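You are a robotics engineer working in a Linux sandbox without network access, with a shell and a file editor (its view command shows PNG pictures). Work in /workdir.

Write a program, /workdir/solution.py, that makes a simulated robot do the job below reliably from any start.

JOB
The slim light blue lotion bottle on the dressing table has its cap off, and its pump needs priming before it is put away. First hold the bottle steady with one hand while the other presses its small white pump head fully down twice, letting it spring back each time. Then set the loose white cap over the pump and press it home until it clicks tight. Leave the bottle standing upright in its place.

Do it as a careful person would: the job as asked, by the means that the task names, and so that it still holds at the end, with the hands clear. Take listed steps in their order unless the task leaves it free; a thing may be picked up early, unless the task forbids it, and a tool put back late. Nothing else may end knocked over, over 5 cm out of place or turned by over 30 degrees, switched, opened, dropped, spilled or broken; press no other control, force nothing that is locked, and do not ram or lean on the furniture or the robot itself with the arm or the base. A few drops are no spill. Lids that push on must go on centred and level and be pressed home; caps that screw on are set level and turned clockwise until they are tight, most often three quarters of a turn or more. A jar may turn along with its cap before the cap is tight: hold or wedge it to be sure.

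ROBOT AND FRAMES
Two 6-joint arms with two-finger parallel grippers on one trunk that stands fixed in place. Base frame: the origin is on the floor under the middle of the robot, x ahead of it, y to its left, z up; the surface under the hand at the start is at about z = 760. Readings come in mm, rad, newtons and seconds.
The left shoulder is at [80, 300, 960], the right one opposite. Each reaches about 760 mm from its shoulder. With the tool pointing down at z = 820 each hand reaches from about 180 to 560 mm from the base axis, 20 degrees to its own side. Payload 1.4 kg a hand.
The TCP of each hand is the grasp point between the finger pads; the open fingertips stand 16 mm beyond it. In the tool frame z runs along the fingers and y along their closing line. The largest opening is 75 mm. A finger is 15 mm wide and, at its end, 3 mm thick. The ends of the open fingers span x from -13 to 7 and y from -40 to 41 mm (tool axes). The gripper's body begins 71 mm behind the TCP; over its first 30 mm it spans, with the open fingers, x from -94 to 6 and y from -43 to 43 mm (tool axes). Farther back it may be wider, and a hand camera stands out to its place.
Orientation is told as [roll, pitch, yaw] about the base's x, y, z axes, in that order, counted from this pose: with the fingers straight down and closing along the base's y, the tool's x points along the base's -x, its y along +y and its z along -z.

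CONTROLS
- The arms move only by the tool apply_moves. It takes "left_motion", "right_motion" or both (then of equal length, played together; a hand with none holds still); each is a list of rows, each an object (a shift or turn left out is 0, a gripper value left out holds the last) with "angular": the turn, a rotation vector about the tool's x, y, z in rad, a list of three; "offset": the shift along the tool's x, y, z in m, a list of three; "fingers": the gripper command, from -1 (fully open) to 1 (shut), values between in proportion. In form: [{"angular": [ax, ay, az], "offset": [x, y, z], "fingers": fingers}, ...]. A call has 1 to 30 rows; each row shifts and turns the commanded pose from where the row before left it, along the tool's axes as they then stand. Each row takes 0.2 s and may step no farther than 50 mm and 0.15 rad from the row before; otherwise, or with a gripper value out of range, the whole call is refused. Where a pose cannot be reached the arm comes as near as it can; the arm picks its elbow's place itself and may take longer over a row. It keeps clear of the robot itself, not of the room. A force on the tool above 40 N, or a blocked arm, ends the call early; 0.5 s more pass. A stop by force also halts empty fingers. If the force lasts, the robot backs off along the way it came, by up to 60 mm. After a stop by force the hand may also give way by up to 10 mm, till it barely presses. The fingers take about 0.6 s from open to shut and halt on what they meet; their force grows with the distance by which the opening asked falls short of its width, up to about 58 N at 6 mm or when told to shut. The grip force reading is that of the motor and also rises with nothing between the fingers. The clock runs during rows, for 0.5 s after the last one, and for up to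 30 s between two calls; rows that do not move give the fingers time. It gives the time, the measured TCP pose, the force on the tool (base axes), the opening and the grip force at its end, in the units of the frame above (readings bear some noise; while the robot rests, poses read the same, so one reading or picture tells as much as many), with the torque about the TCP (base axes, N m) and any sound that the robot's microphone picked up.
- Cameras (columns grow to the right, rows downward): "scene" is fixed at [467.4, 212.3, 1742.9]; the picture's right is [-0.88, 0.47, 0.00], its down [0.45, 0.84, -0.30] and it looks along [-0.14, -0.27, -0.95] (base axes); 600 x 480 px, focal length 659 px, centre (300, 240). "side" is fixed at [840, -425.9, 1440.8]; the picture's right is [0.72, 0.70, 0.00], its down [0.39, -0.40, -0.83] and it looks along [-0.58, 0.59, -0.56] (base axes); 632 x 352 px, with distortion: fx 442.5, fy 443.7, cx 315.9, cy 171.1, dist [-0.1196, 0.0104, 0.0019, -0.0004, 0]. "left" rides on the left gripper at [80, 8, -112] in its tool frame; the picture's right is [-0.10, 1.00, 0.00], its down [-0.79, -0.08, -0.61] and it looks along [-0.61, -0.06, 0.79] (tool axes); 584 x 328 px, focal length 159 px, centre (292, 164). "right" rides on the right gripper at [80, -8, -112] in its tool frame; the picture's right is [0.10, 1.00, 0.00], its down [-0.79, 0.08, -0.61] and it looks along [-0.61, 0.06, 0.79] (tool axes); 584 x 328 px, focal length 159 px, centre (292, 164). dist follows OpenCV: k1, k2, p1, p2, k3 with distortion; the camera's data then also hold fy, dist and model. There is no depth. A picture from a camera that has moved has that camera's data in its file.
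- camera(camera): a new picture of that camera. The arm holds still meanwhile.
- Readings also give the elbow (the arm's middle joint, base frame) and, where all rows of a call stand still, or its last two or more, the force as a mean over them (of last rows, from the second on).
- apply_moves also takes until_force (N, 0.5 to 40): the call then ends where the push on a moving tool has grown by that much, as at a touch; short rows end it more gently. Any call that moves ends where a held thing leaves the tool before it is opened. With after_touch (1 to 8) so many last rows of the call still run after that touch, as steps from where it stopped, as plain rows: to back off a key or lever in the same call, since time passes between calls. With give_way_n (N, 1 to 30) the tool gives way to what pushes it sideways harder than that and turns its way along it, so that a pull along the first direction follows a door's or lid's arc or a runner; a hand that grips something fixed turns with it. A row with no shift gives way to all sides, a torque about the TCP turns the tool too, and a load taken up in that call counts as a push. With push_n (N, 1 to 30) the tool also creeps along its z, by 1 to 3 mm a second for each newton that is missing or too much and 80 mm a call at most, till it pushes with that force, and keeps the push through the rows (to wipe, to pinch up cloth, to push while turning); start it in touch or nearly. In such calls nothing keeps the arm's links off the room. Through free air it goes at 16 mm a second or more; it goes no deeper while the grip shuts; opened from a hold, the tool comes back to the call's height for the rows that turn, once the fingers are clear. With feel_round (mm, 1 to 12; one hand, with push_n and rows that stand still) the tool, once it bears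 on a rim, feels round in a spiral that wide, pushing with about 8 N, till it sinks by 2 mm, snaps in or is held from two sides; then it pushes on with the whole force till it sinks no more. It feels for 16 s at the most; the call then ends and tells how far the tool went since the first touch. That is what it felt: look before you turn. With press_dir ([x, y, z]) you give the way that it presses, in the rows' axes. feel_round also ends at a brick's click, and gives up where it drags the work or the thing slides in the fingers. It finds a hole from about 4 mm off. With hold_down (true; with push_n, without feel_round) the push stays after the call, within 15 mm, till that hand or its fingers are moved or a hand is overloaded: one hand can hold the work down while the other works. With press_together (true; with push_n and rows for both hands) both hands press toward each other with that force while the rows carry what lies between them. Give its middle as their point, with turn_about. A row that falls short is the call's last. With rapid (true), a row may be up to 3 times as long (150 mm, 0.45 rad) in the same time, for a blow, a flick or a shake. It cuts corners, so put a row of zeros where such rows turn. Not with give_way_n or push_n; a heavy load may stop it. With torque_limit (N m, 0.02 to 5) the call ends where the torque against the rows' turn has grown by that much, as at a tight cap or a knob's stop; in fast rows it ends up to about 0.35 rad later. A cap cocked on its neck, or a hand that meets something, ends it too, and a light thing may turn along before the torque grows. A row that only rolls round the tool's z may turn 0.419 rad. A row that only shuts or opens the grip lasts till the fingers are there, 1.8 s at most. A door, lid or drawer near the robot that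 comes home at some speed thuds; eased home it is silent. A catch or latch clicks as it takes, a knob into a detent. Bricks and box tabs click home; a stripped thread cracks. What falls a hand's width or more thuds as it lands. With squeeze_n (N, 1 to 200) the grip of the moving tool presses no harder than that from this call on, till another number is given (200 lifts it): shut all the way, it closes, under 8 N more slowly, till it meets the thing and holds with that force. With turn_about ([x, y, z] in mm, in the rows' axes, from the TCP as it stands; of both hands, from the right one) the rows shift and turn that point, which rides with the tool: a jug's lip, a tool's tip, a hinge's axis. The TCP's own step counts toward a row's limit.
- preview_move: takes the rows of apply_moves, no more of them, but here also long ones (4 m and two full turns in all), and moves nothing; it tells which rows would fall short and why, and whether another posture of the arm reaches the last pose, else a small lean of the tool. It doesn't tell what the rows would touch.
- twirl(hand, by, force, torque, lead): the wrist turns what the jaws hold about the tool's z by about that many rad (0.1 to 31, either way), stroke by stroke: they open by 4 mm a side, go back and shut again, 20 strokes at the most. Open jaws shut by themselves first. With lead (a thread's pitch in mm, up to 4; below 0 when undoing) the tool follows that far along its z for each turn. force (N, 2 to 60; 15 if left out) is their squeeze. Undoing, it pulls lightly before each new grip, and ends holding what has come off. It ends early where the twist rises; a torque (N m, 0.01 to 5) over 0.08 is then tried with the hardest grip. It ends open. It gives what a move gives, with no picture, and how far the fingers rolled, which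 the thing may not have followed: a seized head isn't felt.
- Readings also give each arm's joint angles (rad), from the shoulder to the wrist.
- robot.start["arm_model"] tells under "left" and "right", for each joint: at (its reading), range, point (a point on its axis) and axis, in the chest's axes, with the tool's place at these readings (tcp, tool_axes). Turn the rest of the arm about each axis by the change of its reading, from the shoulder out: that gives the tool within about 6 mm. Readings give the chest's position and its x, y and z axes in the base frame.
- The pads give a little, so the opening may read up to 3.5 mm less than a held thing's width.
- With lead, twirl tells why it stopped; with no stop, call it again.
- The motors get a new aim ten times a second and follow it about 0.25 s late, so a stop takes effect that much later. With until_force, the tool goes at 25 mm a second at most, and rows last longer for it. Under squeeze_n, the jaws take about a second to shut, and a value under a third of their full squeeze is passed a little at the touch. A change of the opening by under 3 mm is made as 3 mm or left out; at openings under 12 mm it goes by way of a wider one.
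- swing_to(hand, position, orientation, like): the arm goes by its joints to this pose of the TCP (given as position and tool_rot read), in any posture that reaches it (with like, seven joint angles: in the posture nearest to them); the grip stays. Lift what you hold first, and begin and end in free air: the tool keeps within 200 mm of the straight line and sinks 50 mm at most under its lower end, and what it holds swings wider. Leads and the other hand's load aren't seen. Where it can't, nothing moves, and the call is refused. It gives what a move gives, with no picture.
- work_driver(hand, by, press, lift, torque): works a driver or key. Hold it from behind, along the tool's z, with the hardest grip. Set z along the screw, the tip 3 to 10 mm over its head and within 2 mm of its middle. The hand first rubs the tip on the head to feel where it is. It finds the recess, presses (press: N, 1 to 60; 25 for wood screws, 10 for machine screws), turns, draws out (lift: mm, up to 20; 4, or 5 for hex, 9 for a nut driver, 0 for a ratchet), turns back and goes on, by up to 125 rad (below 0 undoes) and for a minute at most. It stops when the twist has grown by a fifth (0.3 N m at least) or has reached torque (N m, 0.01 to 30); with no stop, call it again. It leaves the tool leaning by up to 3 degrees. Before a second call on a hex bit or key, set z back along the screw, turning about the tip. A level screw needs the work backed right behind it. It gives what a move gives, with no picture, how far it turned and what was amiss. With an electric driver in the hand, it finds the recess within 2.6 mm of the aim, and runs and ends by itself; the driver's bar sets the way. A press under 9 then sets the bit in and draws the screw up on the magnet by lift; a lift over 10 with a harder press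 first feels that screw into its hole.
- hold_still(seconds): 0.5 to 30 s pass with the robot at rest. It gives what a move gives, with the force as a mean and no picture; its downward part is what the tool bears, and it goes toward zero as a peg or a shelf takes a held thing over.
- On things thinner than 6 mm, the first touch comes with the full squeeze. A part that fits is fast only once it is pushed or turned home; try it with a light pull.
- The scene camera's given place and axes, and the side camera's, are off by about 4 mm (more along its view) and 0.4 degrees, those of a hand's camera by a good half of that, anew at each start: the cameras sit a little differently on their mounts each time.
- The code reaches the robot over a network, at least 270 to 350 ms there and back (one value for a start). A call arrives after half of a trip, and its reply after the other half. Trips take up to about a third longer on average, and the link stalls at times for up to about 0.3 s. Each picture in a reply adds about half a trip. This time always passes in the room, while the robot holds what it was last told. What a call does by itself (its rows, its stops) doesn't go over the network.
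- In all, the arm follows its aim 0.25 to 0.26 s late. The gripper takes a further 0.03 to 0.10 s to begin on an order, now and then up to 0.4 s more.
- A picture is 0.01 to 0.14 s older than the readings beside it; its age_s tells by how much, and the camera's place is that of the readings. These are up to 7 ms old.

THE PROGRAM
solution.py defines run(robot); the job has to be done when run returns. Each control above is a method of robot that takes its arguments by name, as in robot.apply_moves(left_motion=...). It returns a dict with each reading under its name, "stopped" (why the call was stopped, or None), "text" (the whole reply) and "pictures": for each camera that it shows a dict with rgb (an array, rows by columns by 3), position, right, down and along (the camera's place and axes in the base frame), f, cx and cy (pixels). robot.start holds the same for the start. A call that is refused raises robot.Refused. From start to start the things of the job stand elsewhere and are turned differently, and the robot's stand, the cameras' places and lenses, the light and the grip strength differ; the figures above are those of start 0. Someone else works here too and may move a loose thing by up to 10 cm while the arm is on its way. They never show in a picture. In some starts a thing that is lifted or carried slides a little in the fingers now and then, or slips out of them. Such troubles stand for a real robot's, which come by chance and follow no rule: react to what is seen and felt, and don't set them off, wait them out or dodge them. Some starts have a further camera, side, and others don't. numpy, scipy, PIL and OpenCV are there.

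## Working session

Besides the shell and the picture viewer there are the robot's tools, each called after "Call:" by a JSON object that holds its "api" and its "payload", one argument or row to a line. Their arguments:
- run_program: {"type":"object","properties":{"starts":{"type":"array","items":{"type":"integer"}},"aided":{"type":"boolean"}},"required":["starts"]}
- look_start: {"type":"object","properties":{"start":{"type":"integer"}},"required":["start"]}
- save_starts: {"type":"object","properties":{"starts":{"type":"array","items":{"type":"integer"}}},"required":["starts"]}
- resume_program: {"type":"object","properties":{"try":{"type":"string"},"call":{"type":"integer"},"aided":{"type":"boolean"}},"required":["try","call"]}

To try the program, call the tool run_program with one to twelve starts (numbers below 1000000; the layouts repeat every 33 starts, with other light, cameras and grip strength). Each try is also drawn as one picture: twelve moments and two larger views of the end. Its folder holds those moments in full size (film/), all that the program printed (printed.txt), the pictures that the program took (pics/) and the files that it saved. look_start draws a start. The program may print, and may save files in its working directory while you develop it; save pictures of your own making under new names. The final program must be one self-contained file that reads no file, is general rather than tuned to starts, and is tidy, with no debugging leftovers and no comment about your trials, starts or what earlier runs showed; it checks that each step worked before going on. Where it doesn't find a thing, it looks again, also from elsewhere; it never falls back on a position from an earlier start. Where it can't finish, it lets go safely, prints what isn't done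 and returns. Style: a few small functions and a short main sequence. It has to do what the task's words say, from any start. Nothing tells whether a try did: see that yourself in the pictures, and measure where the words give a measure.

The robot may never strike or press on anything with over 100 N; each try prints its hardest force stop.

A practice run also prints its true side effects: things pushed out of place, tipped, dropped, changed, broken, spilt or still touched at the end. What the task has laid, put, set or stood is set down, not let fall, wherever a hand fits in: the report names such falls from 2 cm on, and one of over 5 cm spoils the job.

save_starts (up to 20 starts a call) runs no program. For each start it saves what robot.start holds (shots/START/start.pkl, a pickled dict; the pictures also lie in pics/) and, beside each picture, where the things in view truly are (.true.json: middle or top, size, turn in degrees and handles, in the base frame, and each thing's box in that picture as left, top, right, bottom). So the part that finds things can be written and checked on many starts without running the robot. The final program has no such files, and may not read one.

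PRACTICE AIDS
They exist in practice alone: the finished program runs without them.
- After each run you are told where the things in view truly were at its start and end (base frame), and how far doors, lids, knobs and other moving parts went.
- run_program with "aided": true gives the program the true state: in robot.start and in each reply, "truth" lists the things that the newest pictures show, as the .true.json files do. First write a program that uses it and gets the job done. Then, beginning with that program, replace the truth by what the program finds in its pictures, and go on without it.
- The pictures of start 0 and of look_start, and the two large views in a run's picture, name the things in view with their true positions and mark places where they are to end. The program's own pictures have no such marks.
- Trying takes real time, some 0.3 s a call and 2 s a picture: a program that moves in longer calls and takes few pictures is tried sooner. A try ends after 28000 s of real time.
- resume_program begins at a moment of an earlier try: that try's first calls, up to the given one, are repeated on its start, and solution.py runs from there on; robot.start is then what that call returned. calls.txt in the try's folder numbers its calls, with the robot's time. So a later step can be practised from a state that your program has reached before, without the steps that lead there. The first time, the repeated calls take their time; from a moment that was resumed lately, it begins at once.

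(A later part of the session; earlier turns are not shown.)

```bash
cd /workdir && cmp solution.py final_v2.py && wc -l solution.py && cat solution.py | sed -n 1,420p
```

```text
1050 solution.py
"""Prime the pump of the lotion bottle twice, then put its cap on.

Lengths are in mm, forces in N, angles in rad unless named otherwise.
"""
from collections import namedtuple

import cv2
import numpy as np
from scipy import ndimage
from scipy.linalg import block_diag
from scipy.spatial.transform import Rotation

UP = np.array([0.0, 0.0, 1.0])
TABLE_Z = 760.0


class Trouble(Exception):
    """A step did not work."""


def unit(v):
    return v / np.linalg.norm(v, axis=-1, keepdims=True)


def turn(rotvec):
    return cv2.Rodrigues(np.asarray(rotvec, float))[0]


def rotvec(matrix):
    return Rotation.from_matrix(matrix).as_rotvec()


def heading(azimuth):
    return np.array([np.cos(azimuth), np.sin(azimuth), 0.0])


def grid(*axes):
    return np.stack(np.meshgrid(*axes, indexing="ij"), -1).reshape(-1, len(axes))


def span(half, step):
    return np.arange(-(half // step), half // step + 1) * step


# ---------------------------------------------------------------- seeing

# A round thing is told by its lines (kind, radius, height, second height or edge rounding,
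# 1 if it borders the blue body) and by the solids that hide them (radius, from, to).
Shape = namedtuple("Shape", "middle lines solids")
BOTTLE = Shape(70, [
    ("side", 16.6, 5, 100, 1), ("foot", 16.6, 0, 3.5, 1), ("top", 16.6, 107, 4, 1),
    ("front", 10.6, 107.2, 0, 1), ("side", 10.6, 109, 115, 0),
    ("ring", 16.6, 83.8, 0, 0), ("ring", 16.6, 80, 0, 0), ("ring", 16.6, 15.4, 0, 0),
], [(15.8, 2, 105.5), (10, 105, 116.5), (6.8, 116, 132)])
CAP = Shape(15, [
    ("side", 12.5, 2, 28, 0), ("foot", 12.5, 0, 0, 0), ("top", 12.5, 30, 1, 0), ("brim", 12.3, 29.8, 0, 0),
], [(11.5, 1, 29)])
HEAD_RADIUS, HEAD_TOP, STROKE = 7.5, 133, 4
COLLAR_TOP, CAP_LOOSE, CAP_HEIGHT, MOUTH_RADIUS = 116, 108, 30, 11.4
Fit = namedtuple("Fit", "foot axis support")


class View:
    """A picture as brightness and blueness, with the pose of its camera."""

    def __init__(self, picture, shift=0):
        self.eye = np.add(picture["position"], shift)
        self.axes = np.array([picture["right"], picture["down"], picture["along"]], float)
        self.f = picture["f"]
        self.centre = np.array([picture["cx"], picture["cy"]]) - 0.5
        log = np.log(picture["rgb"].astype(np.float32) + 15)
        self.light = log.mean(2)
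        self.linear = np.exp(2 * self.light)
        over_red, over_green = (tint - np.median(tint) for tint in (log[..., 2] - log[..., i] for i in (0, 1)))
        self.blue = np.minimum(over_red, 3 * over_green + 0.05)

    def project(self, points):
        local = (points - self.eye) @ self.axes.T
        return local[..., :2] / np.maximum(local[..., 2:], 1) * self.f + self.centre

    def shows(self, pixels):
        return ((pixels > 3) & (pixels < np.array(self.light.shape[::-1]) - 4)).all(-1)


def upright(thing):
    """The turn that takes the vertical to a thing's axis."""
    return turn(np.cross(UP, thing.axis))


def sample(image, pixels):
    return ndimage.map_coordinates(image, [pixels[..., 1], pixels[..., 0]], order=1, mode="nearest")


def line_points(line, eye):
    """Points and outward normals of one line, in a frame whose x-z plane holds the eye."""
    kind, radius, z, extra, _ = line
    if kind == "side":
        c = min(radius / eye[0], 0.5)
        where = grid([-1, 1], np.linspace(z, extra, int((extra - z) / 2) + 1))
        normals = np.c_[np.full(len(where), c), where[:, 0] * np.sqrt(1 - c * c), np.zeros(len(where))]
        return radius * normals + where[:, 1:] * UP, normals
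    outward = -1 if kind == "foot" else 1
    behind = kind in ("top", "foot") and outward * (eye[2] - z) > 0
    angles = np.linspace(-1.3, 1.3, 4 * round(radius / 3.5)) + np.pi * behind
    radial = np.c_[np.cos(angles), np.sin(angles), 0 * angles]
    core = (radius - extra) * radial + (z - outward * extra) * UP
    normals = unit(np.cross(core - eye, np.cross(UP, radial)))
    normals *= np.sign(normals[:, 2:] * outward)
    return core + extra * normals, normals


def outline(view, shape, foot, axis):
    """The visible points of a shape's lines, their normals and the line that each belongs to."""
    height = (view.eye - foot) @ axis
    toward = view.eye - foot - height * axis
    eye = np.array([np.linalg.norm(toward), 0, height])
    frame = np.array([unit(toward), np.cross(axis, unit(toward)), axis])
    parts = [line_points(line, eye) for line in shape.lines]
    points, normals = (np.vstack(column) for column in zip(*parts))
    owner = np.repeat(np.arange(len(parts)), [len(part[0]) for part in parts])
    rays = points + np.linspace(1, 45, 23)[:, None, None] * unit(eye - points)
    seen = np.ones(len(points), bool)
    for radius, low, high in shape.solids:
        inside = (np.hypot(rays[..., 0], rays[..., 1]) < radius) & (rays[..., 2] > low) & (rays[..., 2] < high)
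        seen &= ~inside.any(0)
    return foot + points[seen] @ frame, normals[seen] @ frame, owner[seen]


def blue_contrast(view, points, normals, owner, shifts):
    """For each shift, how much bluer it is within the bottle's outline than around it."""
    colour = np.array([line[4] for line in BOTTLE.lines])[owner]
    blue = cv2.GaussianBlur(np.clip(view.blue, 0, 0.22), (0, 0), 0.7)
    score = np.zeros(len(shifts))
    for pick, weight in (((owner == 0) & (np.arange(len(owner)) % 4 == 0), 0.6), ((owner > 0) & (colour != 0), 0.4)):
        step = 3.5 * normals[pick]
        inner, outer = (view.project(shifts[:, None] + points[pick] + s * step) for s in (-1, 1))
        valid = view.shows(inner) & view.shows(outer)
        gain = (sample(blue, inner) - sample(blue, outer)) * valid
        score += weight * gain.sum(1) / np.maximum(valid.sum(1), 0.5 * pick.sum() + 1)
    return score / 0.22


def edge_contrast(view, points, normals, owner, shifts):
    """For each shift, how well edges run along the outline, with nothing but plain shades beside it."""
    light = cv2.GaussianBlur(view.light, (0, 0), 0.8)
    dx, dy = (cv2.Sobel(light, cv2.CV_32F, *order, scale=1 / 8) for order in ((1, 0), (0, 1)))
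    damp = np.hypot(dx, dy) + 0.012
    across = unit(normals @ view.axes[:2].T)
    pixels = view.project(shifts[:, None] + points)
    dx, dy = sample(dx / damp, pixels), sample(dy / damp, pixels)
    along = np.abs(dx * across[:, 1] - dy * across[:, 0])
    return ((np.abs(dx * across[:, 0] + dy * across[:, 1]) - along) * view.shows(pixels)).mean(1)


def find_edges(view, pixels, across, is_ring, reach):
    """How far from each pixel the nearest strong edge (or thin bright ring) lies, and how clear it is."""
    steps = np.arange(-reach - 1, reach + 1.01, 0.25)
    probes = (pixels[:, None, None] + steps[:, None, None] * across[:, None, None]
              + np.array([[-1], [0], [1]]) * (across[:, ::-1] * [1, -1])[:, None, None])
    light, blue = sample(view.linear, probes).mean(2), sample(view.blue, probes).mean(2)
    light = (light / light.mean(1, keepdims=True) - 1) / 2

    def slope(profile, order):
        return ndimage.gaussian_filter1d(profile, 2.4, order=order, mode="nearest") * 4 ** order

    strength = np.where(is_ring[:, None], np.maximum(-slope(light, 2), 0),
                        np.hypot(slope(light, 1), 1.5 * slope(blue, 1)))
    before, here, after, steps = strength[:, :-2], strength[:, 1:-1], strength[:, 2:], steps[1:-1]
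    peaks = (here >= before) & (here > after) & (np.abs(steps) <= reach)
    best = np.arange(len(pixels)), (peaks * np.sqrt(here) * np.exp(-0.5 * (steps / reach) ** 2)).argmax(1)
    bend = np.minimum(before[best] - 2 * here[best] + after[best], -1e-9)
    offset = steps[best[1]] + np.clip(0.125 * (before[best] - after[best]) / bend, -0.25, 0.25)
    return offset, peaks[best] * here[best] / (here[best] + 0.02)


def refine(view, shape, foot, axis, lean_doubt, fixed):
    """Fit a round thing to the edges near its outline; it neither shifts nor leans along fixed."""
    prior_axis, leans = axis, unit(np.cross(axis, [[1, 0, 0], [0, 1, 0]]))
    pitch = leans @ np.cross(fixed, axis)
    stiffness = block_diag(np.eye(3) / 30 ** 2 + 100 * np.outer(fixed, fixed),
                           np.eye(2) / lean_doubt ** 2 + 1e6 * np.outer(pitch, pitch))
    rings = np.array([line[0] == "ring" for line in shape.lines])
    for reach in (3, 2, 1.5, 1.5, 1.2):
        points, normals, owner = outline(view, shape, foot, axis)
        pixels, across = view.project(points), unit(normals @ view.axes[:2].T)
        offset, weight = find_edges(view, pixels, across, rings[owner], reach)
        shown, middle = view.shows(pixels), foot + shape.middle * axis
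        motions = [*np.eye(3), *(np.cross(lean, points - middle) for lean in leans)]
        slopes = np.stack([((view.project(points + 1e-3 * m) - pixels) * across).sum(1) * 1e3 for m in motions], 1)
        prior, change = np.r_[0, 0, 0, leans @ np.cross(axis, prior_axis)], np.zeros(5)
        for _ in range(8):
            trust = shown * weight / (1 + ((offset - slopes @ change) / max(0.3, reach / 4)) ** 2) / 0.6 ** 2
            change = np.linalg.solve(slopes.T @ (trust[:, None] * slopes) + stiffness,
                                     slopes.T @ (trust * offset) + stiffness @ prior)
        axis = turn(change[3:] @ leans) @ axis
        foot = middle + change[:3] - shape.middle * axis
    agree = shown & (np.abs(offset - slopes @ change) < 0.5) & (weight > 0.3)
    votes = 1 + rings[owner]    # a highlight can fake an outline, but not a ring
    return Fit(foot, axis, votes[agree].sum() / max(votes[shown].sum(), votes.sum() / 2))


def prominence(view, shape, fit):
    """How far the edges on a fit's outline outweigh those beside it."""
    points, normals, _ = outline(view, shape, fit.foot, fit.axis)
    probes = view.project(points) + 0.7 * span(5, 1)[:, None, None] * unit(normals @ view.axes[:2].T)
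    light = np.exp(sample(view.light, probes))
    steps = np.abs(light[2:] - light[:-2])
    return np.mean(steps[4] / (steps.max(0) + 3))


def find(view, shape, guess, doubt, lean_doubt, ranging=True):
    """Find a thing within doubt mm of a guess in a hand's picture; None if it is not there.

    Without ranging the guess's distance is kept, which is safer for a thing that is partly hidden.
    """
    ray = unit(guess.foot + shape.middle * guess.axis - view.eye)
    side = unit(np.cross(ray, guess.axis))
    frame = np.array([side, np.cross(side, ray), ray * ranging])
    if shape is BOTTLE:
        contrast, steps, jolts = blue_contrast, (2.5, 4, 10), grid([0], span(4, 2), span(12, 6))
    else:
        contrast, steps, jolts = edge_contrast, (1.2, 1.2, 8), grid(span(1.2, 1.2), span(3.5, 1.75), span(12, 6))
    shifts = grid(*(span(doubt, step) for step in steps)) @ frame
    found = []
    for roll in span(2 * lean_doubt, 0.06):
        axis = turn(roll * ray) @ guess.axis
        foot = guess.foot + shape.middle * (guess.axis - axis)
        scores = contrast(view, *outline(view, shape, foot, axis), shifts)
        found.append((scores.max(), foot + shifts[scores.argmax()], axis))
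    score, foot, axis = max(found, key=lambda item: item[0])
    starts = np.unique(foot + jolts @ frame, axis=0)
    fits = [refine(view, shape, start, axis, lean_doubt, ray - frame[2]) for start in starts]
    merits = [0 if shape is BOTTLE else 4 * prominence(view, shape, fit) - abs((fit.foot - guess.foot) @ ray) / 60
              for fit in fits]
    fit = fits[np.argmax(np.add(merits, [fit.support for fit in fits]))]
    return fit if fit.support > max(0.4, 0.8 - score) else None


def scan(view, shape, contrast, step):
    """The best places for an upright thing on the table, as (score, foot), best first."""
    shifts = grid(span(40, step), span(40, step), [0])
    tiles = grid(np.arange(320, 720, 80), span(320, 80), [TABLE_Z])
    scores = [contrast(view, *outline(view, shape, tile, UP), shifts) for tile in tiles]
    return sorted(((score.max(), tile + shifts[score.argmax()]) for score, tile in zip(scores, tiles)),
                  key=lambda item: -item[0])


def wall_edges(view, bottle, heights, radius=HEAD_RADIUS, aside=0):
    """How steeply the brightness changes at these heights, up a round wall on the bottle's axis."""
    toward = unit(np.cross(np.cross(bottle.axis, view.eye - bottle.foot), bottle.axis))
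    arc = np.array([turn((aside + angle) * bottle.axis) @ toward for angle in span(4.6, 1.1) / radius]) * radius
    light = sample(view.light, view.project(bottle.foot + arc + heights[:, None, None] * bottle.axis)).mean(1)
    return np.gradient(ndimage.gaussian_filter1d(light, 2, mode="nearest"), heights)


def find_fingertip(view, guess, doubt):
    """Find the other hand's dark fingertip near a guess; None if it doesn't show."""
    plane = np.array([unit(np.cross(guess.axis, view.eye - guess.foot)), guess.axis])
    places = grid(span(doubt, 0.5), span(doubt, 0.5))

    def shade(offsets):
        return sample(view.light, view.project(guess.foot + (places + np.array(offsets)[:, None]) @ plane)).mean(0)

    beside = np.array([(3, 0), (4.5, 1.5), (6, 3)])
    around = np.min([shade(beside), shade(beside * [-1, 1]), shade([(0, -2), (-1.5, -1.5), (1.5, -1.5)])], axis=0)
    scores = around - shade([(0, 2.5), (0, 4), (-1, 5), (1, 5)]) - 0.02 * np.linalg.norm(places, axis=1)
    tip = Fit(guess.foot + places[scores.argmax()] @ plane, guess.axis, scores.max())
    return tip if tip.support > 0.3 else None


def find_mouth(view, guess, doubt):
    """Find the cap's dark mouth, seen from below, near a guess; None if it doesn't show."""
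    ray = unit(guess.foot - view.eye)
    side = unit(np.cross(guess.axis, ray))
    frame = np.array([side, guess.axis, np.cross(guess.axis, side)])
    slopes = np.linspace(-2.9, 2.9, 21)
    normals = np.c_[np.sin(slopes), np.cos(slopes), 0 * slopes]
    rim = MOUTH_RADIUS * unit(np.c_[np.sin(slopes), 0 * slopes, (ray @ guess.axis) * np.cos(slopes)])
    shifts = grid(span(doubt, 0.5), span(doubt, 0.5)) @ frame[:2]
    places, found = guess.foot + shifts, []
    for roll, blur in grid(span(0.035 * (doubt - 3), 0.03), [0, 0.6, 1.2]):
        axes = frame @ turn(roll * frame[2])
        outer, inner = (sample(view.light, view.project(places[:, None] + (rim + (step - blur) * normals) @ axes))
                        for step in (1.2, -1.2))
        scores = (outer - inner).mean(1) - 0.15 * np.linalg.norm(shifts, axis=1) / doubt
        found.append(Fit(places[scores.argmax()], axes[1], scores.max()))
    mouth = max(found, key=lambda fit: fit.support)
    return mouth if mouth.support > 0.3 else None


def mount_error(view, pose):
    """How far a hand's camera truly sits from its given place (tool axes), told by the open fingertips."""
    tips = pose.p + np.array([[5.4, -39.5, 14.7], [5.4, 39.5, 14.7]]) @ pose.R.T
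    around, offsets = grid(span(10, 0.25), span(10, 0.25)), []
    for pixel in view.project(tips):
        shade = np.exp(sample(view.light, pixel + around))
        finger = around[shade < np.percentile(shade, [4, 70]).mean()]
        end = np.percentile(finger[:, 1], 1)
        offsets += [finger[finger[:, 1] < end + 3, 0].mean(), end]
    slopes = np.stack([(view.project(tips - axis) - view.project(tips)).ravel() for axis in pose.R.T], 1)
    return np.clip(np.linalg.lstsq(slopes, offsets, rcond=None)[0], -7, 7)


# ---------------------------------------------------------------- moving

Pose = namedtuple("Pose", "p R")
FINGERS_DOWN = np.diag([-1.0, 1.0, -1.0])
JOINTS = [0, 1, 3, 4, 5, 6]
STIFFNESS = np.array([80, 80, 80, 10, 10, 10]) * 1e3    # N mm per rad
STICKING = np.array([2.5, 10, 5, 3, 2, 3]) * 1e-3       # how far a joint trails its command
GREATEST_LAG = 188                                      # an arm that trails it by much more counts as blocked


def twist(start, end):
    return np.r_[end.p - start.p, rotvec(end.R @ start.R.T)]


def size(change):
    """A change of pose as a length, with its turn taken at the end of a 250 mm lever."""
    return max(np.linalg.norm(change[:3]), 250 * np.linalg.norm(change[3:]))


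def moved(pose, by):
    return Pose(pose.p + by[:3], turn(by[3:]) @ pose.R)


class Arm:
    """One arm: its kinematics, its commanded pose (aim) and its last readings."""

    def __init__(self, robot, side):
        self.robot, self.side, self.sign = robot, side, 1 if side == "left" else -1
        model, chest = robot.start["arm_model"][side], robot.start["chest position"]
        self.zero, self.limits, self.axes, self.points = (
            np.array(model[key], float)[JOINTS] for key in ("at", "range", "axis", "point"))
        self.points += chest
        self.flange = Pose(np.add(model["tcp"], chest), np.transpose(model["tool_axes"]))
        self.heard_click = self.cut_short = False
        self.read(robot.start)
        self.aim, self.sag, self.mishaps = self.pose, np.zeros(6), 0
        self.trail = []         # the poses by which the hand came in
        self.bottle = None      # where this arm finds the bottle; no two arms or cameras quite agree
        self.mount = mount_error(View(robot.start["pictures"][side]), self.pose)

    def read(self, reply):
        rotation = Rotation.from_euler("xyz", reply[self.side + "_tool_rot"]).as_matrix()
        self.pose = Pose(np.array(reply[self.side + "_position"], float), rotation @ FINGERS_DOWN)
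        self.angles = np.array(reply[self.side + "_joint angles"])[JOINTS]
        self.force = np.array(reply[self.side + "_wrist_force"])
        self.width = reply[self.side + "_width"]
        self.heard_click |= "snap" in reply["text"] or "click" in reply["text"]
        self.cut_short |= f"{self.side} hand out of reach" in reply["text"]

    def chain(self, angles):
        """The tool's pose and Jacobian at these joint angles."""
        p, R, axes, points = np.zeros(3), np.eye(3), [], []
        for axis, point, angle in zip(self.axes, self.points, angles - self.zero):
            axes.append(R @ axis)
            points.append(R @ point + p)
            step = turn(axis * angle)
            p, R = p + R @ (point - step @ point), R @ step
        tool = Pose(R @ self.flange.p + p, R @ self.flange.R)
        return tool, np.hstack([np.cross(axes, tool.p - points), axes]).T

    def solve(self, goal):
        """Joint angles for a pose; None if it is out of reach."""
        angles = self.zero
        for _ in range(20):
            tool, jacobian = self.chain(angles)
            step = np.linalg.solve(jacobian, twist(tool, goal))
            if np.abs(step).max() < 1e-4:
                return angles
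            angles = np.clip(angles + step / max(1, 2 * np.abs(step).max()), *self.limits.T)
        return None

    def reaches(self, goal, push=0):
        """Whether the arm can take a pose and push down there, with some reach to spare."""
        angles = self.solve(Pose(goal.p + 15 * unit(goal.p - self.points[1]), goal.R))
        if angles is None:
            return False
        jacobian = self.chain(angles)[1]
        give = jacobian[2] / STIFFNESS
        pushing = angles - give * min(push, 1.1 * GREATEST_LAG / np.linalg.norm(jacobian[:3] @ give))
        return all((np.abs(each - self.limits.mean(1)) < np.ptp(self.limits, axis=1) / 2 - 0.08).all()
                   for each in (angles, pushing))

    def play(self, aim, pace=30, still=0, opening=None, **options):
        """Take the aim straight to a new one, by pace mm a row at most."""
        change = twist(self.aim, aim)
        count = int(size(change) // pace) + 1
        rows = []
        for k in range(count):
            axes = moved(self.aim, change * k / count).R
            rows.append({"offset": list(change[:3] @ axes / count / 1000), "angular": list(change[3:] @ axes / count)})
        rows += [{} for _ in range(still)]
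        if opening is not None:
            rows[0]["fingers"] = 1 - opening / 37.5
        for first in range(0, len(rows), 30):
            reply = self.robot.apply_moves(**{self.side + "_motion": rows[first:first + 30]}, **options)
            self.read(reply)
            if reply["stopped"]:
                self.aim, self.cut_short = self.pose, False
                raise Trouble(f"the {self.side} hand was {reply['stopped']}")
        self.aim = aim

    def go(self, goal, within=np.inf, pace=30, push=np.zeros(3), **options):
        """Move to a pose, leading each joint by its friction and by what it yields under the push."""
        angles = self.solve(goal)
        if angles is None:
            raise Trouble(f"the {self.side} hand cannot reach its place")
        tool, jacobian = self.chain(angles)
        sag, misses = self.sag, []
        for _ in range(4):
            way = np.linalg.solve(jacobian, twist(self.pose, goal))
            lead = self.sag + STICKING * np.clip(way / 0.002, -1, 1) + push @ jacobian[:3] / STIFFNESS
            self.play(moved(goal, twist(tool, self.chain(angles + lead)[0])), pace, **options)
            error = twist(self.pose, goal)
            misses.append(np.linalg.norm(error[:3]))
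            if self.cut_short and not push.any():    # the robot's aim has stayed behind ours by this error
                self.aim, self.cut_short = moved(self.aim, -error), False
                continue
```

```bash
cd /workdir && ls runs | tail -20 && ls runs/054_start330000/pics | head -80 && cat runs/054_start330000/printed.txt
```

```text
050_start726016
050_start726024
051_start213
052_start213
053_start117
053_start213
053_start230
053_start726016
054_start330000
054_start330003
054_start330005
054_start330007
054_start330011
054_start330015
054_start330016
054_start330019
054_start330024
054_start330027
054_start330029
054_start330032
000_left.json
000_left.png
000_right.json
000_right.png
000_scene.json
000_scene.png
000_side.json
000_side.png
006_scene.json
006_scene.png
009_left.json
009_left.png
013_right.json
013_right.png
015_scene.json
015_scene.png
017_left.json
017_left.png
022_right.json
022_right.png
024_scene.json
024_scene.png
026_left.json
026_left.png
031_right.json
031_right.png
033_scene.json
033_scene.png
035_left.json
035_left.png
040_right.json
040_right.png
042_scene.json
042_scene.png
044_left.json
044_left.png
049_right.json
049_right.png
051_scene.json
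051_scene.png
053_left.json
053_left.png
058_right.json
058_right.png
060_scene.json
060_scene.png
062_left.json
062_left.png
066_right.json
066_right.png
069_scene.json
069_scene.png
071_left.json
071_left.png
075_right.json
075_right.png
078_scene.json
078_scene.png
083_left.json
083_left.png
085_left.json
085_left.png
088_right.json
088_right.png
090_right.json
090_right.png
092_right.json
092_right.png
098_right.json
098_right.png
099_left.json
099_left.png
101_left.json
101_left.png
104_left.json
104_left.png
107_left.json
107_left.png
117_left.json
117_left.png
Trouble: the bottle or its cap is not to be seen
Trouble: the bottle or its cap is not to be seen
Trouble: the bottle or its cap is not to be seen
Trouble: the bottle or its cap is not to be seen
Trouble: the bottle or its cap is not to be seen
Trouble: the bottle or its cap is not to be seen
Trouble: the bottle or its cap is not to be seen
Trouble: the bottle or its cap is not to be seen
The pump is primed and the cap is on tight.
```

```bash
cd /workdir && sed -n 420,760p solution.py
```

```text
                continue
            if within < np.inf:
                self.sag = self.sag + 0.4 * np.clip(np.linalg.solve(jacobian, error), -0.01, 0.01)
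            if misses[-1] < within:
                return
        if misses[-1] > 0.7 * misses[0]:    # something is in the way, so the error is no sag
            self.sag = sag

    def fingers(self, opening, squeeze=20):
        self.play(self.aim, still=5, opening=opening, squeeze_n=squeeze)

    def look(self):
        picture = self.robot.camera(camera=self.side)["pictures"][self.side]
        return View(picture, self.pose.R @ self.mount)


# ---------------------------------------------------------------- choosing postures

# A way leads a point of the tool (tip) to a thing along an azimuth, the hand leaning with the thing
# or not. Its stations tell the hand's outward tilt, the tip's height over the thing's foot, how far
# back the tip is, and how far from the last estimate the thing may appear there.
Way = namedtuple("Way", "arm azimuth tip stations leans", defaults=[True])
Station = namedtuple("Station", "tilt height back doubt")
TCP, FINGER_END = np.zeros(3), np.array([5.5, 0, 15.0])
LOOKOUT = Station(np.radians(42), 190, 90, 40)
HARDEST_PUSH = 38


def holding_way(arm, azimuth):
    tilt = np.radians(78)
    stations = [LOOKOUT, Station(tilt, 112, 60, 20), Station(tilt, 90, 22, 10), Station(tilt, 86, 5, 5)]
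    return Way(arm, azimuth, TCP, stations)


def pressing_way(arm, azimuth, tilt, top):
    stations = [LOOKOUT, Station(tilt, top + 27, 35, 20), Station(tilt, top + 18, 0, 12)]
    return Way(arm, azimuth, FINGER_END, stations, leans=False)


def picking_way(arm, azimuth, tilt):
    slope = np.sin(tilt)
    stations = [Station(max(tilt, 0.6), 180, 140 * slope, 25), Station(tilt, 65, 55 * slope, 12),
                Station(tilt, 38, 12 * slope, 8), Station(tilt, 23, 0, 4)]
    return Way(arm, azimuth, TCP, stations)


def capping_way(arm, azimuth, tilt, rim):
    stations = [Station(tilt, 175, 90, 40), Station(tilt, 155, 35, 15), Station(tilt, 141, 0, 5)]
    return Way(arm, azimuth, rim, stations)


def final_tilt(way):
    return way.stations[-1].tilt


def attitude(azimuth, tilt):
    return turn(azimuth * UP) @ turn([0, -tilt, 0]) @ FINGERS_DOWN


def stance(way, thing, station):
    lean = upright(thing)
    R = (lean if way.leans else np.eye(3)) @ attitude(way.azimuth, station.tilt)
    return Pose(thing.foot + lean @ (station.height * UP - station.back * heading(way.azimuth)) - R @ way.tip, R)


def hand_points():
    """Points on the partly open fingers, the gripper's body and the camera, in the tool's frame."""
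    z, across, outward, side = grid(np.linspace(16, -50, 12), np.linspace(0, 1, 12), [0, 0.5, 1], [-1, 1]).T
    x = 8 + across * (np.interp(z, [-50, -32, 16], [-94, -50, -6]) - 8)
    y = side * (12 + outward * np.interp(z, [-50, 16], [37, 16]))
    return np.vstack([np.c_[x, y, z], grid(np.linspace(-90, 6, 9), span(45, 9), [-71]),
                      grid(np.arange(0, 101, 10), span(18, 18), [-120])])


def clearance(way, thing, shape, other):
    """How near the hand comes, on its way to a thing, to another one."""
    corners = np.array([(pose.p + hand_points() @ pose.R.T) for pose in (stance(way, thing, s) for s in way.stations)])
    points = corners[:-1] + np.linspace(0, 1, 6)[:, None, None, None] * np.diff(corners, axis=0) - other.foot
    return min(np.hypot(np.maximum(np.hypot(points[..., 0], points[..., 1]) - radius, 0),
                        np.maximum(points[..., 2] - top, 0)).min() for radius, _, top in shape.solids)


def passable(way, thing, push=0, slack=0):
    """Whether the arm reaches all stations, and the last one even with a tilt that is less by slack."""
    last = way.stations[-1]
    return (way.arm.reaches(stance(way, thing, last._replace(tilt=last.tilt - slack)), push)
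            and all(way.arm.reaches(stance(way, thing, station)) for station in way.stations))


def swerve(way, thing):
    """By how many degrees a way's azimuth differs from that of the straight arm."""
    x, y, _ = thing.foot - way.arm.points[0]
    return abs(np.degrees(way.azimuth - np.arctan2(y, x)))


def cheapest(options, cost, works, what):
    for option in sorted(options, key=cost):
        if works(option):
            return option
    raise Trouble(f"there is no way to reach {what}")


def holding_ways(arms, places, cap):
    """The ways to hold the bottle at all of these places, clear of the cap."""
    ways = [holding_way(arm, -arm.sign * np.radians(azimuth)) for arm in arms for azimuth in range(20, 101, 5)]
    return [way for way in ways
            if all(passable(way, place) and (not cap or clearance(way, place, CAP, cap) > 20) for place in places)]


def plan_sliding(arms, bottle, place, cap):
    return cheapest(holding_ways(arms, [bottle, place], cap), lambda way: swerve(way, bottle), bool, "the bottle")


def plan_pressing(arms, bottle, top, cap):
    """Ways for the holding and the pressing hand, from sides far enough apart."""
    def cost(pair):
        swerves = sum(swerve(way, bottle) ** 2 for way in pair)
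        return swerves / 100 + np.degrees(final_tilt(pair[1])) + 15 * pair[1].arm.mishaps

    def works(pair):
        return passable(pair[1], bottle, HARDEST_PUSH, slack=0.02)

    pairs = [(way, pressing_way(arm, way.azimuth - arm.sign * np.radians(apart), np.radians(tilt), top))
             for way in holding_ways(arms, [bottle], cap) for arm in arms if arm is not way.arm
             for apart in (120, 135) for tilt in range(26, 67, 2)]
    return cheapest(pairs, cost, works, "the bottle with both hands")


def plan_capping(arm, tilt, rim, bottle):
    ways = [capping_way(arm, azimuth, tilt, rim) for azimuth in np.radians(span(100, 10))]
    return cheapest(ways, lambda way: swerve(way, bottle), lambda way: passable(way, bottle), "the pump")


def plan_watching(arm, azimuth, bottle):
    """A way to look up into the cap's mouth, about square to the way of the hand that brings it."""
    ways = [holding_way(arm, azimuth - arm.sign * np.radians(apart)) for apart in range(60, 121, 10)]
    ways = [way._replace(stations=way.stations[:2]) for way in ways]
    return cheapest(ways, lambda way: abs(np.cos(way.azimuth - azimuth)),
                    lambda way: passable(way, bottle), "a view of the pump")


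def suits_capping(arm, tilt, bottle):
    """Whether a hand that has taken the cap with this tilt can bring it over the pump and see it there."""
    x, y, _ = bottle.foot - arm.points[0]
    return tilt > 0.4 and passable(capping_way(arm, np.arctan2(y, x), tilt, np.array([13, 0, 19])), bottle, slack=0.12)


def plan_picking(arms, bottle, cap):
    """A way to the cap that keeps clear of the bottle, if possible one that suits the capping."""
    def cost(way):
        room = clearance(way, cap, BOTTLE, bottle)
        return (abs(np.degrees(final_tilt(way)) - 40) + 0.2 * swerve(way, cap) + 4 * max(25 - room, 0)
                + 100 * (not suits[way.arm, final_tilt(way)]) + 15 * way.arm.mishaps)

    def works(way):
        return (clearance(way, cap, BOTTLE, bottle) > 4 and passable(way, cap, slack=0.08)
                and way.arm.reaches(stance(way, bottle, LOOKOUT)))

    suits = {(arm, tilt): suits_capping(arm, tilt, bottle) for arm in arms for tilt in np.radians(range(-2, 51, 4))}
    ways = [picking_way(arm, azimuth, tilt) for arm, tilt in suits for azimuth in np.radians(span(130, 10))]
    return cheapest(ways, cost, works, "the cap")


def plan_clearing(way, bottle, cap):
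    """A place near the cap, not toward the table's edge, that leaves the hand the most room beside the bottle."""
    spots = [cap._replace(foot=cap.foot + 55 * np.cross(cap.axis, np.cross(heading(azimuth), cap.axis)))
             for azimuth in np.radians(span(90, 30))]
    return cheapest(spots, lambda spot: -clearance(way, spot, BOTTLE, bottle),
                    lambda spot: way.arm.reaches(stance(way, spot, way.stations[-2])), "a free place for the cap")


# ---------------------------------------------------------------- finding things

class Job:
    """What is known and what is done so far."""

    def __init__(self, robot):
        self.robot = robot
        self.arms = [Arm(robot, side) for side in ("left", "right")]
        self.worker, self.helper = self.arms    # one presses, picks or caps; the other holds or watches
        self.bottle = self.cap = None           # where they were last seen from afar
        self.place = None                       # where the bottle stood before the capping
        self.grip = self.taken = None           # the cap in the worker's tool frame, and how it was picked up
        self.strokes, self.offers, self.nudged, self.cap_set = 0, 0, False, False

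    def choose(self, worker=None, helper=None):
        self.worker, self.helper = sorted(self.arms, key=lambda arm: (arm is not worker, arm is helper))

    def cap_tight(self):
        return self.cap_set and self.worker.heard_click


def retrace(arm):
    while arm.trail:
        arm.go(arm.trail.pop(), pace=20)


def withdraw(arm):
    """Go back the way the hand came, then out of the scene camera's way."""
    retrace(arm)
    if arm.pose.p[2] < TABLE_Z + 170:
        arm.go(Pose(np.r_[arm.pose.p[:2], TABLE_Z + 185], arm.pose.R))
    rest = Pose(np.array([370, 350 * arm.sign, TABLE_Z + 210]), attitude(-0.3 * arm.sign, 0.6))
    if np.linalg.norm(rest.p - arm.pose.p) > 20:
        arm.go(rest)
        if size(twist(arm.pose, rest)) > 8:
            arm.aim, arm.sag = arm.pose, np.zeros(6)


def let_go(job):
    """Lift the working hand off, open the one that may hold the bottle, and take both away."""
    withdraw(job.worker)
    if job.helper.width < 70:
        job.helper.fingers(75)
    withdraw(job.helper)


def overviews(job):
    """Pictures of the table: the scene camera's, then, as long as more are asked for, the hands'."""
    reply = job.robot.camera(camera="scene")
    yield View(reply["pictures"]["scene"])
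    for arm in job.arms:
        arm.go(Pose(np.array([400, 130 * arm.sign, TABLE_Z + 230]), attitude(-0.5 * arm.sign, 0.7)))
        view = arm.look()
        withdraw(arm)
        yield view


def spot_bottle(view, last):
    found = [Fit(foot, UP, score + 0.2 * bool(last and np.linalg.norm(foot - last.foot) < 20))
             for score, foot in scan(view, BOTTLE, blue_contrast, 3)]
    bottle = max(found, key=lambda fit: fit.support)
    return bottle if bottle.support > 0.38 else None


def spot_cap(view, bottle):
    covered = view.project(bottle.foot + np.arange(0, 140, 10)[:, None] * UP)
    for score, foot in scan(view, CAP, edge_contrast, 1.5):
        apart = np.linalg.norm(covered - view.project(foot + 20 * UP), axis=1).min()
        if score > 0.55 and apart / view.f * np.linalg.norm(foot - view.eye) > 20:
            return Fit(foot, UP, score)
    return None


def survey(job, need_cap):
    """Find the bottle, and with it the cap if that stands on the table."""
    for view in overviews(job):
        bottle = spot_bottle(view, job.bottle)
        cap = bottle and spot_cap(view, bottle)
        if bottle and (cap or not need_cap):
            job.bottle, job.cap = bottle, cap
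            return
    raise Trouble("the bottle or its cap is not to be seen")


def sight(view, shape, guess, doubt, ranging=True):
    lean_doubt = 0.015 + doubt / 900 if shape is BOTTLE else 0.002
    thing = find(view, shape, guess, doubt, lean_doubt, ranging)
    if thing is None:
        raise Trouble(f"the {'bottle' if shape is BOTTLE else 'cap'} is not where it was")
    return thing


def approach(way, shape, thing, stations):
    """Go from station to station, looking at the thing from each. Returns where the arm finds it."""
    for station in stations:
        for _ in range(2 if station.doubt < 6 else 1):
            goal = stance(way, thing, station)
            if np.linalg.norm(goal.p - way.arm.pose.p) > 1.5:
                way.arm.go(goal, within=station.doubt / 4, pace=min(station.doubt + 5, 30))
                thing = sight(way.arm.look(), shape, thing, station.doubt)
        if np.linalg.norm(goal.p - way.arm.pose.p) > station.doubt + 3:
            raise Trouble(f"the {way.arm.side} hand does not get to its place")
        way.arm.trail.append(goal)
    return thing


def see_bottle(arm, ranging=False):
    view = arm.look()
    arm.bottle = sight(view, BOTTLE, arm.bottle, 8, ranging)
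    return view


def cross_check(job, view, thing, finder, doubt):
    """Have the helper find a thing that the worker brings to the bottle, and so mend the worker's depth and height.

    Returns the thing's axis as the helper sees it; None if it doesn't.
    """
    side = see_bottle(job.helper)
    bottle, transfer = job.worker.bottle, upright(job.helper.bottle) @ upright(job.worker.bottle).T
    guess = Fit(job.helper.bottle.foot + transfer @ (thing.foot - bottle.foot), transfer @ thing.axis, 1)
    found = finder(side, guess, doubt)
    if found is None or (found.foot - job.helper.bottle.foot) @ job.helper.bottle.axis < COLLAR_TOP - 2:
        return None     # anything lower is the bottle's own shoulder
    error, ray = (found.foot - guess.foot) @ transfer, (found.foot - side.eye) @ transfer
    across = np.cross(thing.foot - view.eye, bottle.axis)
    error -= ray * (error @ across) / (ray @ across)
    job.worker.bottle = bottle._replace(foot=bottle.foot - error)
    return found.axis @ transfer


# ---------------------------------------------------------------- holding and pressing

def over(way, height, ahead=0):
    return stance(way, way.arm.bottle, way.stations[-1]._replace(height=height, back=-ahead))


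def aim_fingertip(job, way, top):
    """Centre the pressing fingertip over the bottle's top by the cameras of both hands."""
    arm = job.worker
    for _ in range(5):
        arm.go(over(way, top + 14), within=1.5, pace=10)
        view, tip = see_bottle(arm), arm.pose.p + arm.pose.R @ way.tip
        cross_check(job, view, arm.bottle._replace(foot=tip), find_fingertip, 9)
        if np.linalg.norm(np.cross(tip - arm.bottle.foot, arm.bottle.axis)) < 4:
            return
    raise Trouble("the fingertip does not settle over the bottle")


def shift_at(height, before, after):
    """How far a point on a thing's axis has moved."""
    return after.foot - before.foot + height * (after.axis - before.axis)


def follow_bottle(job):
    """Look at the held bottle, and tell the worker how its top has shifted."""
    before, view = job.helper.bottle, see_bottle(job.helper, ranging=True)
    shift = shift_at(HEAD_TOP, before, job.helper.bottle)
    job.worker.bottle = job.worker.bottle._replace(foot=job.worker.bottle.foot + shift * [1, 1, 0])
    return view


def pump_is_bare(job):
    """Whether the dark gap under the pump head shows; a faint one counts only if the cap is seen elsewhere."""
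    view = see_bottle(job.helper)
    edges = wall_edges(view, job.helper.bottle, np.arange(COLLAR_TOP - 2, HEAD_TOP - 5, 0.25))
    return np.abs(edges).max() > (0.085 if job.cap else 0.13)


def grip_bottle(way, bottle, stations):
    way.arm.bottle = approach(way, BOTTLE, bottle, stations)
```

```bash
cd /workdir && sed -n 760,1050p solution.py
```

```text
    way.arm.bottle = approach(way, BOTTLE, bottle, stations)
    way.arm.fingers(0, squeeze=30)
    if not 28 < way.arm.width < 37:
        raise Trouble("the bottle is not in the hand")


def take_hold(job, top):
    """Bring one hand's fingertip over the bottle's top and grip the bottle with the other."""
    holding, pressing = plan_pressing(job.arms, job.bottle, top, job.cap)
    job.choose(worker=pressing.arm)
    job.helper.fingers(75)
    job.worker.fingers(0)
    job.helper.bottle = approach(holding, BOTTLE, job.bottle, holding.stations[:2])
    if job.cap_set and pump_is_bare(job):
        job.cap_set = job.cap is None
        raise Trouble("the cap is not on the bottle")
    job.worker.bottle = approach(pressing, BOTTLE, job.bottle, pressing.stations)
    aim_fingertip(job, pressing, top)
    grip_bottle(holding, job.helper.bottle, holding.stations[2:])
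    return pressing


def push_down(way, height, enough, ahead=0):
    """Press on the bottle's top with the fingertip, harder and harder till it is enough."""
    arm, touch, push = way.arm, over(way, height, ahead), 14
    arm.go(over(way, height + 9, ahead), within=1.5, pace=8)
    arm.go(touch, pace=5)
    for _ in range(6):
        arm.go(touch, pace=10, push=-push * UP, still=2)
        lag = np.linalg.norm(arm.aim.p - arm.pose.p)
        more = min(33 - arm.force[2], push * (GREATEST_LAG / lag - 1), 12)
        if enough() or more < 1 or arm.cut_short:
            return
        push += more


def prime(job):
    """Hold the bottle and work the pump, watching its head with the holding hand's camera."""
    way = take_hold(job, HEAD_TOP)
    heights = np.arange(HEAD_TOP - 7, HEAD_TOP + 2, 0.25)

    def edges():
        return wall_edges(follow_bottle(job), job.helper.bottle, heights)

    at_rest = edges()
    while job.strokes < 2:
        push_down(way, HEAD_TOP - STROKE / 2, lambda: way.arm.force[2] > 27)
        pressed, force = edges(), way.arm.force[2]
        way.arm.go(over(way, HEAD_TOP + 10), within=2, pace=15)
        released, edge = edges(), np.abs(pressed).argmax()
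        change = abs(pressed[edge] - at_rest[edge])
        if force < 15 or change < 0.04 or heights[edge] > HEAD_TOP - STROKE / 2:
            raise Trouble("the pump head did not go down")
        if abs(released[edge] - pressed[edge]) < 0.3 * change:
            raise Trouble("the pump head did not spring back")
        job.strokes += 1


def slide_back(job):
    """Take the bottle back to its place, from which the work on its cap has pushed it."""
    way = plan_sliding([job.helper] if job.grip else job.arms, job.bottle, job.place, job.cap)
    job.choose(helper=way.arm)
    arm, shift = way.arm, np.r_[job.place.foot - job.bottle.foot, 0, 0, 0]
    arm.fingers(75)
    grip_bottle(way, job.bottle, way.stations)
    arm.go(moved(arm.pose, shift), pace=5)
    arm.trail = [moved(pose, shift) for pose in arm.trail]


def press_cap(job):
    """Hold the bottle and press the cap home."""
    top, job.nudged = CAP_LOOSE + CAP_HEIGHT, True
    way = take_hold(job, top)
    job.worker.heard_click = False
    for ahead in (3, 6, 0):    # the fingertip creeps back under load, and a cap pressed off its middle cocks
        follow_bottle(job)
        push_down(way, top - 1, job.cap_tight, ahead)
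        way.arm.go(over(way, top + 10), pace=15)
        if job.cap_tight():
            return
    raise Trouble("the cap did not click")


# ---------------------------------------------------------------- handling the cap

# The cap fits the collar more closely than the arm can be placed, so it is offered tipped. Each step tells
# the rim's height, the tip and how far the rim is to nudge the collar on, to be sure that they touch.
TIP, OFFSET = np.radians(18), 3.5
SEATING = [(COLLAR_TOP + 1, TIP, 2.5), (COLLAR_TOP - 1, 0.65 * TIP, 2.5), (COLLAR_TOP - 4, 0.45 * TIP, 2),
           (CAP_LOOSE + 1.5, 0.15 * TIP, 1), (CAP_LOOSE, 0, 0)]


def grips_cap(arm):
    return 20 < arm.width < 28


def cap_in_hand(job, view, ranging=False):
    """Find the cap between the fingers anew, as it may have slid."""
    arm = job.worker
    if not grips_cap(arm):
        raise Trouble("the cap is not in the hand")
    guess = Fit(arm.pose.p + arm.pose.R @ job.grip.foot, arm.pose.R @ job.grip.axis, 1)
    cap = find(view, CAP, guess, 6, 0.02, ranging) or guess
    job.grip = Fit((cap.foot - arm.pose.p) @ arm.pose.R, cap.axis @ arm.pose.R, cap.support)
    return cap


def grip_tilt(grip):
    return np.arctan2(-grip.axis[0], -grip.axis[2])


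def cap_stance(way, thing, grip, height, back=0, tip=0):
    """The pose that puts the cap's rim at a height over a thing's foot, its near side tipped down."""
    return stance(way._replace(tip=grip.foot), thing, Station(grip_tilt(grip) + tip, height, back, 0))


def release_cap(job):
    job.worker.fingers(50)
    job.grip = None


def put_down(job, way, spot):
    """Stand the cap on the table."""
    way.arm.go(cap_stance(way, spot, job.grip, 10), within=2, pace=15)
    way.arm.go(cap_stance(way, spot, job.grip, -2), pace=4, push=-UP)
    release_cap(job)
    way.arm.trail = [stance(way, spot, station) for station in way.stations[:2]]


def put_back(job):
    """Stand the cap where it was taken from."""
    way, spot = job.taken
    for station in way.stations[:2]:
        way.arm.go(stance(way, spot, station), pace=20)
    put_down(job, way, spot)


def pick_cap(job):
    """Take the cap up; where it stands too close to the bottle for a good grip, only move it aside."""
    way = plan_picking(job.arms, job.bottle, job.cap)
    job.choose(worker=way.arm)
    arm = way.arm
    arm.fingers(46)
    arm.go(stance(way, job.bottle, LOOKOUT))
    bottle = sight(arm.look(), BOTTLE, job.bottle, LOOKOUT.doubt)
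    guess = bottle._replace(foot=bottle.foot + upright(bottle) @ (job.cap.foot - job.bottle.foot))
    cap = approach(way, CAP, guess, way.stations)
    arm.fingers(0)
    job.grip, job.taken = Fit((cap.foot - arm.pose.p) @ arm.pose.R, cap.axis @ arm.pose.R, 1), (way, cap)
    job.offers = 0
    cap_in_hand(job, arm.look(), ranging=True)
    if suits_capping(arm, final_tilt(way), job.bottle):
        retrace(arm)
    else:
        arm.go(cap_stance(way, cap, job.grip, 12), pace=10)
        put_down(job, way, plan_clearing(way, bottle, cap))


def rim_place(job, way, cap):
    """Where the cap's rim is from the bottle's foot: ahead along the way, to its left, and up."""
    return (cap.foot - job.worker.bottle.foot) @ upright(job.worker.bottle) @ turn(way.azimuth * UP)


def line_up(job, way, height, back, tip, within):
    """Bring the cap's rim to a place by the bottle's top, as the cameras of both hands see it."""
    arm, whole_mouth_shows = job.worker, height > HEAD_TOP
    for _ in range(4):
        arm.go(cap_stance(way, arm.bottle, job.grip, height, back, tip), within=within, pace=6)
        view = see_bottle(arm)
        cap = cap_in_hand(job, view)
        axis = cross_check(job, view, cap, find_mouth, 12 if whole_mouth_shows else 5)
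        skew = 0
        if whole_mouth_shows and axis is not None:
            skew = np.linalg.norm(axis - cap.axis)
            job.grip = job.grip._replace(axis=unit(2 * axis + cap.axis) @ arm.pose.R)
        miss = rim_place(job, way, cap) - [-back, 0, height]
        if np.linalg.norm(miss * [0.6, 1, 1]) < within and skew < 0.1:
            return


def cap_sits(job, way):
    """Whether the worker sees the cap's rim down at its seat, and the helper sees none at the collar's top."""
    view, side = see_bottle(job.worker), see_bottle(job.helper)
    rim = wall_edges(side, job.helper.bottle, COLLAR_TOP + span(3.5, 0.25), 12, 0.6 * job.helper.sign)
    place, bottle = rim_place(job, way, cap_in_hand(job, view)), job.worker.bottle
    ray = (bottle.foot + BOTTLE.middle * bottle.axis - view.eye) @ upright(bottle) @ turn(way.azimuth * UP)
    _, left, height = place - 0.5 * ray * place[0] / ray[0]    # a gap in depth is partly an error of range
    return abs(place[0]) < 7.5 and abs(left) < 2.5 and abs(height - CAP_LOOSE) < 5 and np.abs(rim).max() < 0.12


def seat_cap(job, way, standing):
    """Catch the collar with the tipped cap's near rim, then level and lower the cap."""
    arm, ahead = job.worker, 0
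    line_up(job, way, HEAD_TOP + 10, 0, 0, 4)
    level = arm.bottle
    line_up(job, way, HEAD_TOP + 10, OFFSET, TIP, 3)
    line_up(job, way, COLLAR_TOP + 7, OFFSET, TIP, 2.5)
    line_up(job, way, COLLAR_TOP + 1.5, OFFSET, TIP, 1.5)
    line_up(job, way, COLLAR_TOP + 1.3, 1, TIP, 1.2)
    tipped, untouched = arm.bottle, job.helper.bottle
    drift = shift_at(COLLAR_TOP, tipped, level)    # the arm's error changes as the hand turns
    for height, tip, nudge in SEATING:
        arm.bottle = tipped._replace(foot=tipped.foot + drift * (1 - tip / TIP))
        push = 0.5 * (height < COLLAR_TOP - 2)
        arm.go(cap_stance(way, arm.bottle, job.grip, height, -ahead - nudge, tip), pace=3, push=-push * UP)
        see_bottle(job.helper)
        lean = COLLAR_TOP * (job.helper.bottle.axis - standing) @ heading(way.azimuth)
        ahead += np.clip(nudge - lean, -5, 3)    # a bottle that slides instead of leaning is followed
    arm.bottle = arm.bottle._replace(foot=arm.bottle.foot + job.helper.bottle.foot - untouched.foot)


def set_cap(job):
    """Put the cap over the pump and the collar, and let go of it once it is seen to sit there."""
    arm, helper = job.worker, job.helper
    job.offers, job.place, job.nudged = job.offers + 1, job.place or job.bottle, True
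    arm.heard_click = False
    way = plan_capping(arm, grip_tilt(job.grip), job.grip.foot, job.bottle)
    watching = plan_watching(helper, way.azimuth, job.bottle)
    arm.bottle = approach(way, BOTTLE, job.bottle, way.stations[:2])
    helper.fingers(75)
    helper.bottle = approach(watching, BOTTLE, job.bottle, watching.stations)
    arm.trail.append(cap_stance(way, arm.bottle, job.grip, HEAD_TOP + 20))
    standing = helper.bottle.axis
    for _ in range(3):
        seat_cap(job, way, standing)
        if cap_sits(job, way):
            release_cap(job)
            job.cap_set = True
            return
        arm.go(Pose(arm.pose.p + 20 * arm.bottle.axis, arm.pose.R), pace=4)
    raise Trouble("the cap does not go over the collar")


# ---------------------------------------------------------------- the main sequence

def next_step(job):
    """Look at the table, and do what is due."""
    if not grips_cap(job.worker):
        job.grip = None
    survey(job, need_cap=not (job.grip or job.cap_set))
    nudged, job.nudged = job.nudged, False
    if job.strokes < 2:
        prime(job)
    elif nudged and np.linalg.norm(job.bottle.foot - job.place.foot) > 12:
        slide_back(job)
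    elif job.cap_set:
        press_cap(job)
    elif job.grip and job.offers >= 2:
        put_back(job)
    else:
        if not job.grip:
            pick_cap(job)
        if job.grip:
            set_cap(job)


def attempt(step, job):
    """Do a step and tell whether it worked."""
    try:
        step(job)
        return True
    except (Trouble, job.robot.Refused) as trouble:
        print("Trouble:", trouble)
        job.worker.mishaps += 1
        return False


def clear_hands(job):
    return any(attempt(let_go, job) for _ in range(4))


def report(job):
    standing = attempt(lambda job: survey(job, need_cap=False), job)
    steps = {"priming the pump twice": job.strokes >= 2, "setting the cap on": job.cap_set,
             "pressing the cap home": job.cap_tight(), "leaving the bottle upright": standing}
    left = [step for step, done in steps.items() if not done]
    print("Not done: " + ", ".join(left) if left else "The pump is primed and the cap is on tight.")


def run(robot):
    job = Job(robot)
    clear_hands(job)
    for _ in range(16):
        attempt(next_step, job)
        clear_hands(job)
        if job.cap_tight():
            break
    if job.grip and grips_cap(job.worker):
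        attempt(put_back, job)
        clear_hands(job)
    report(job)
```

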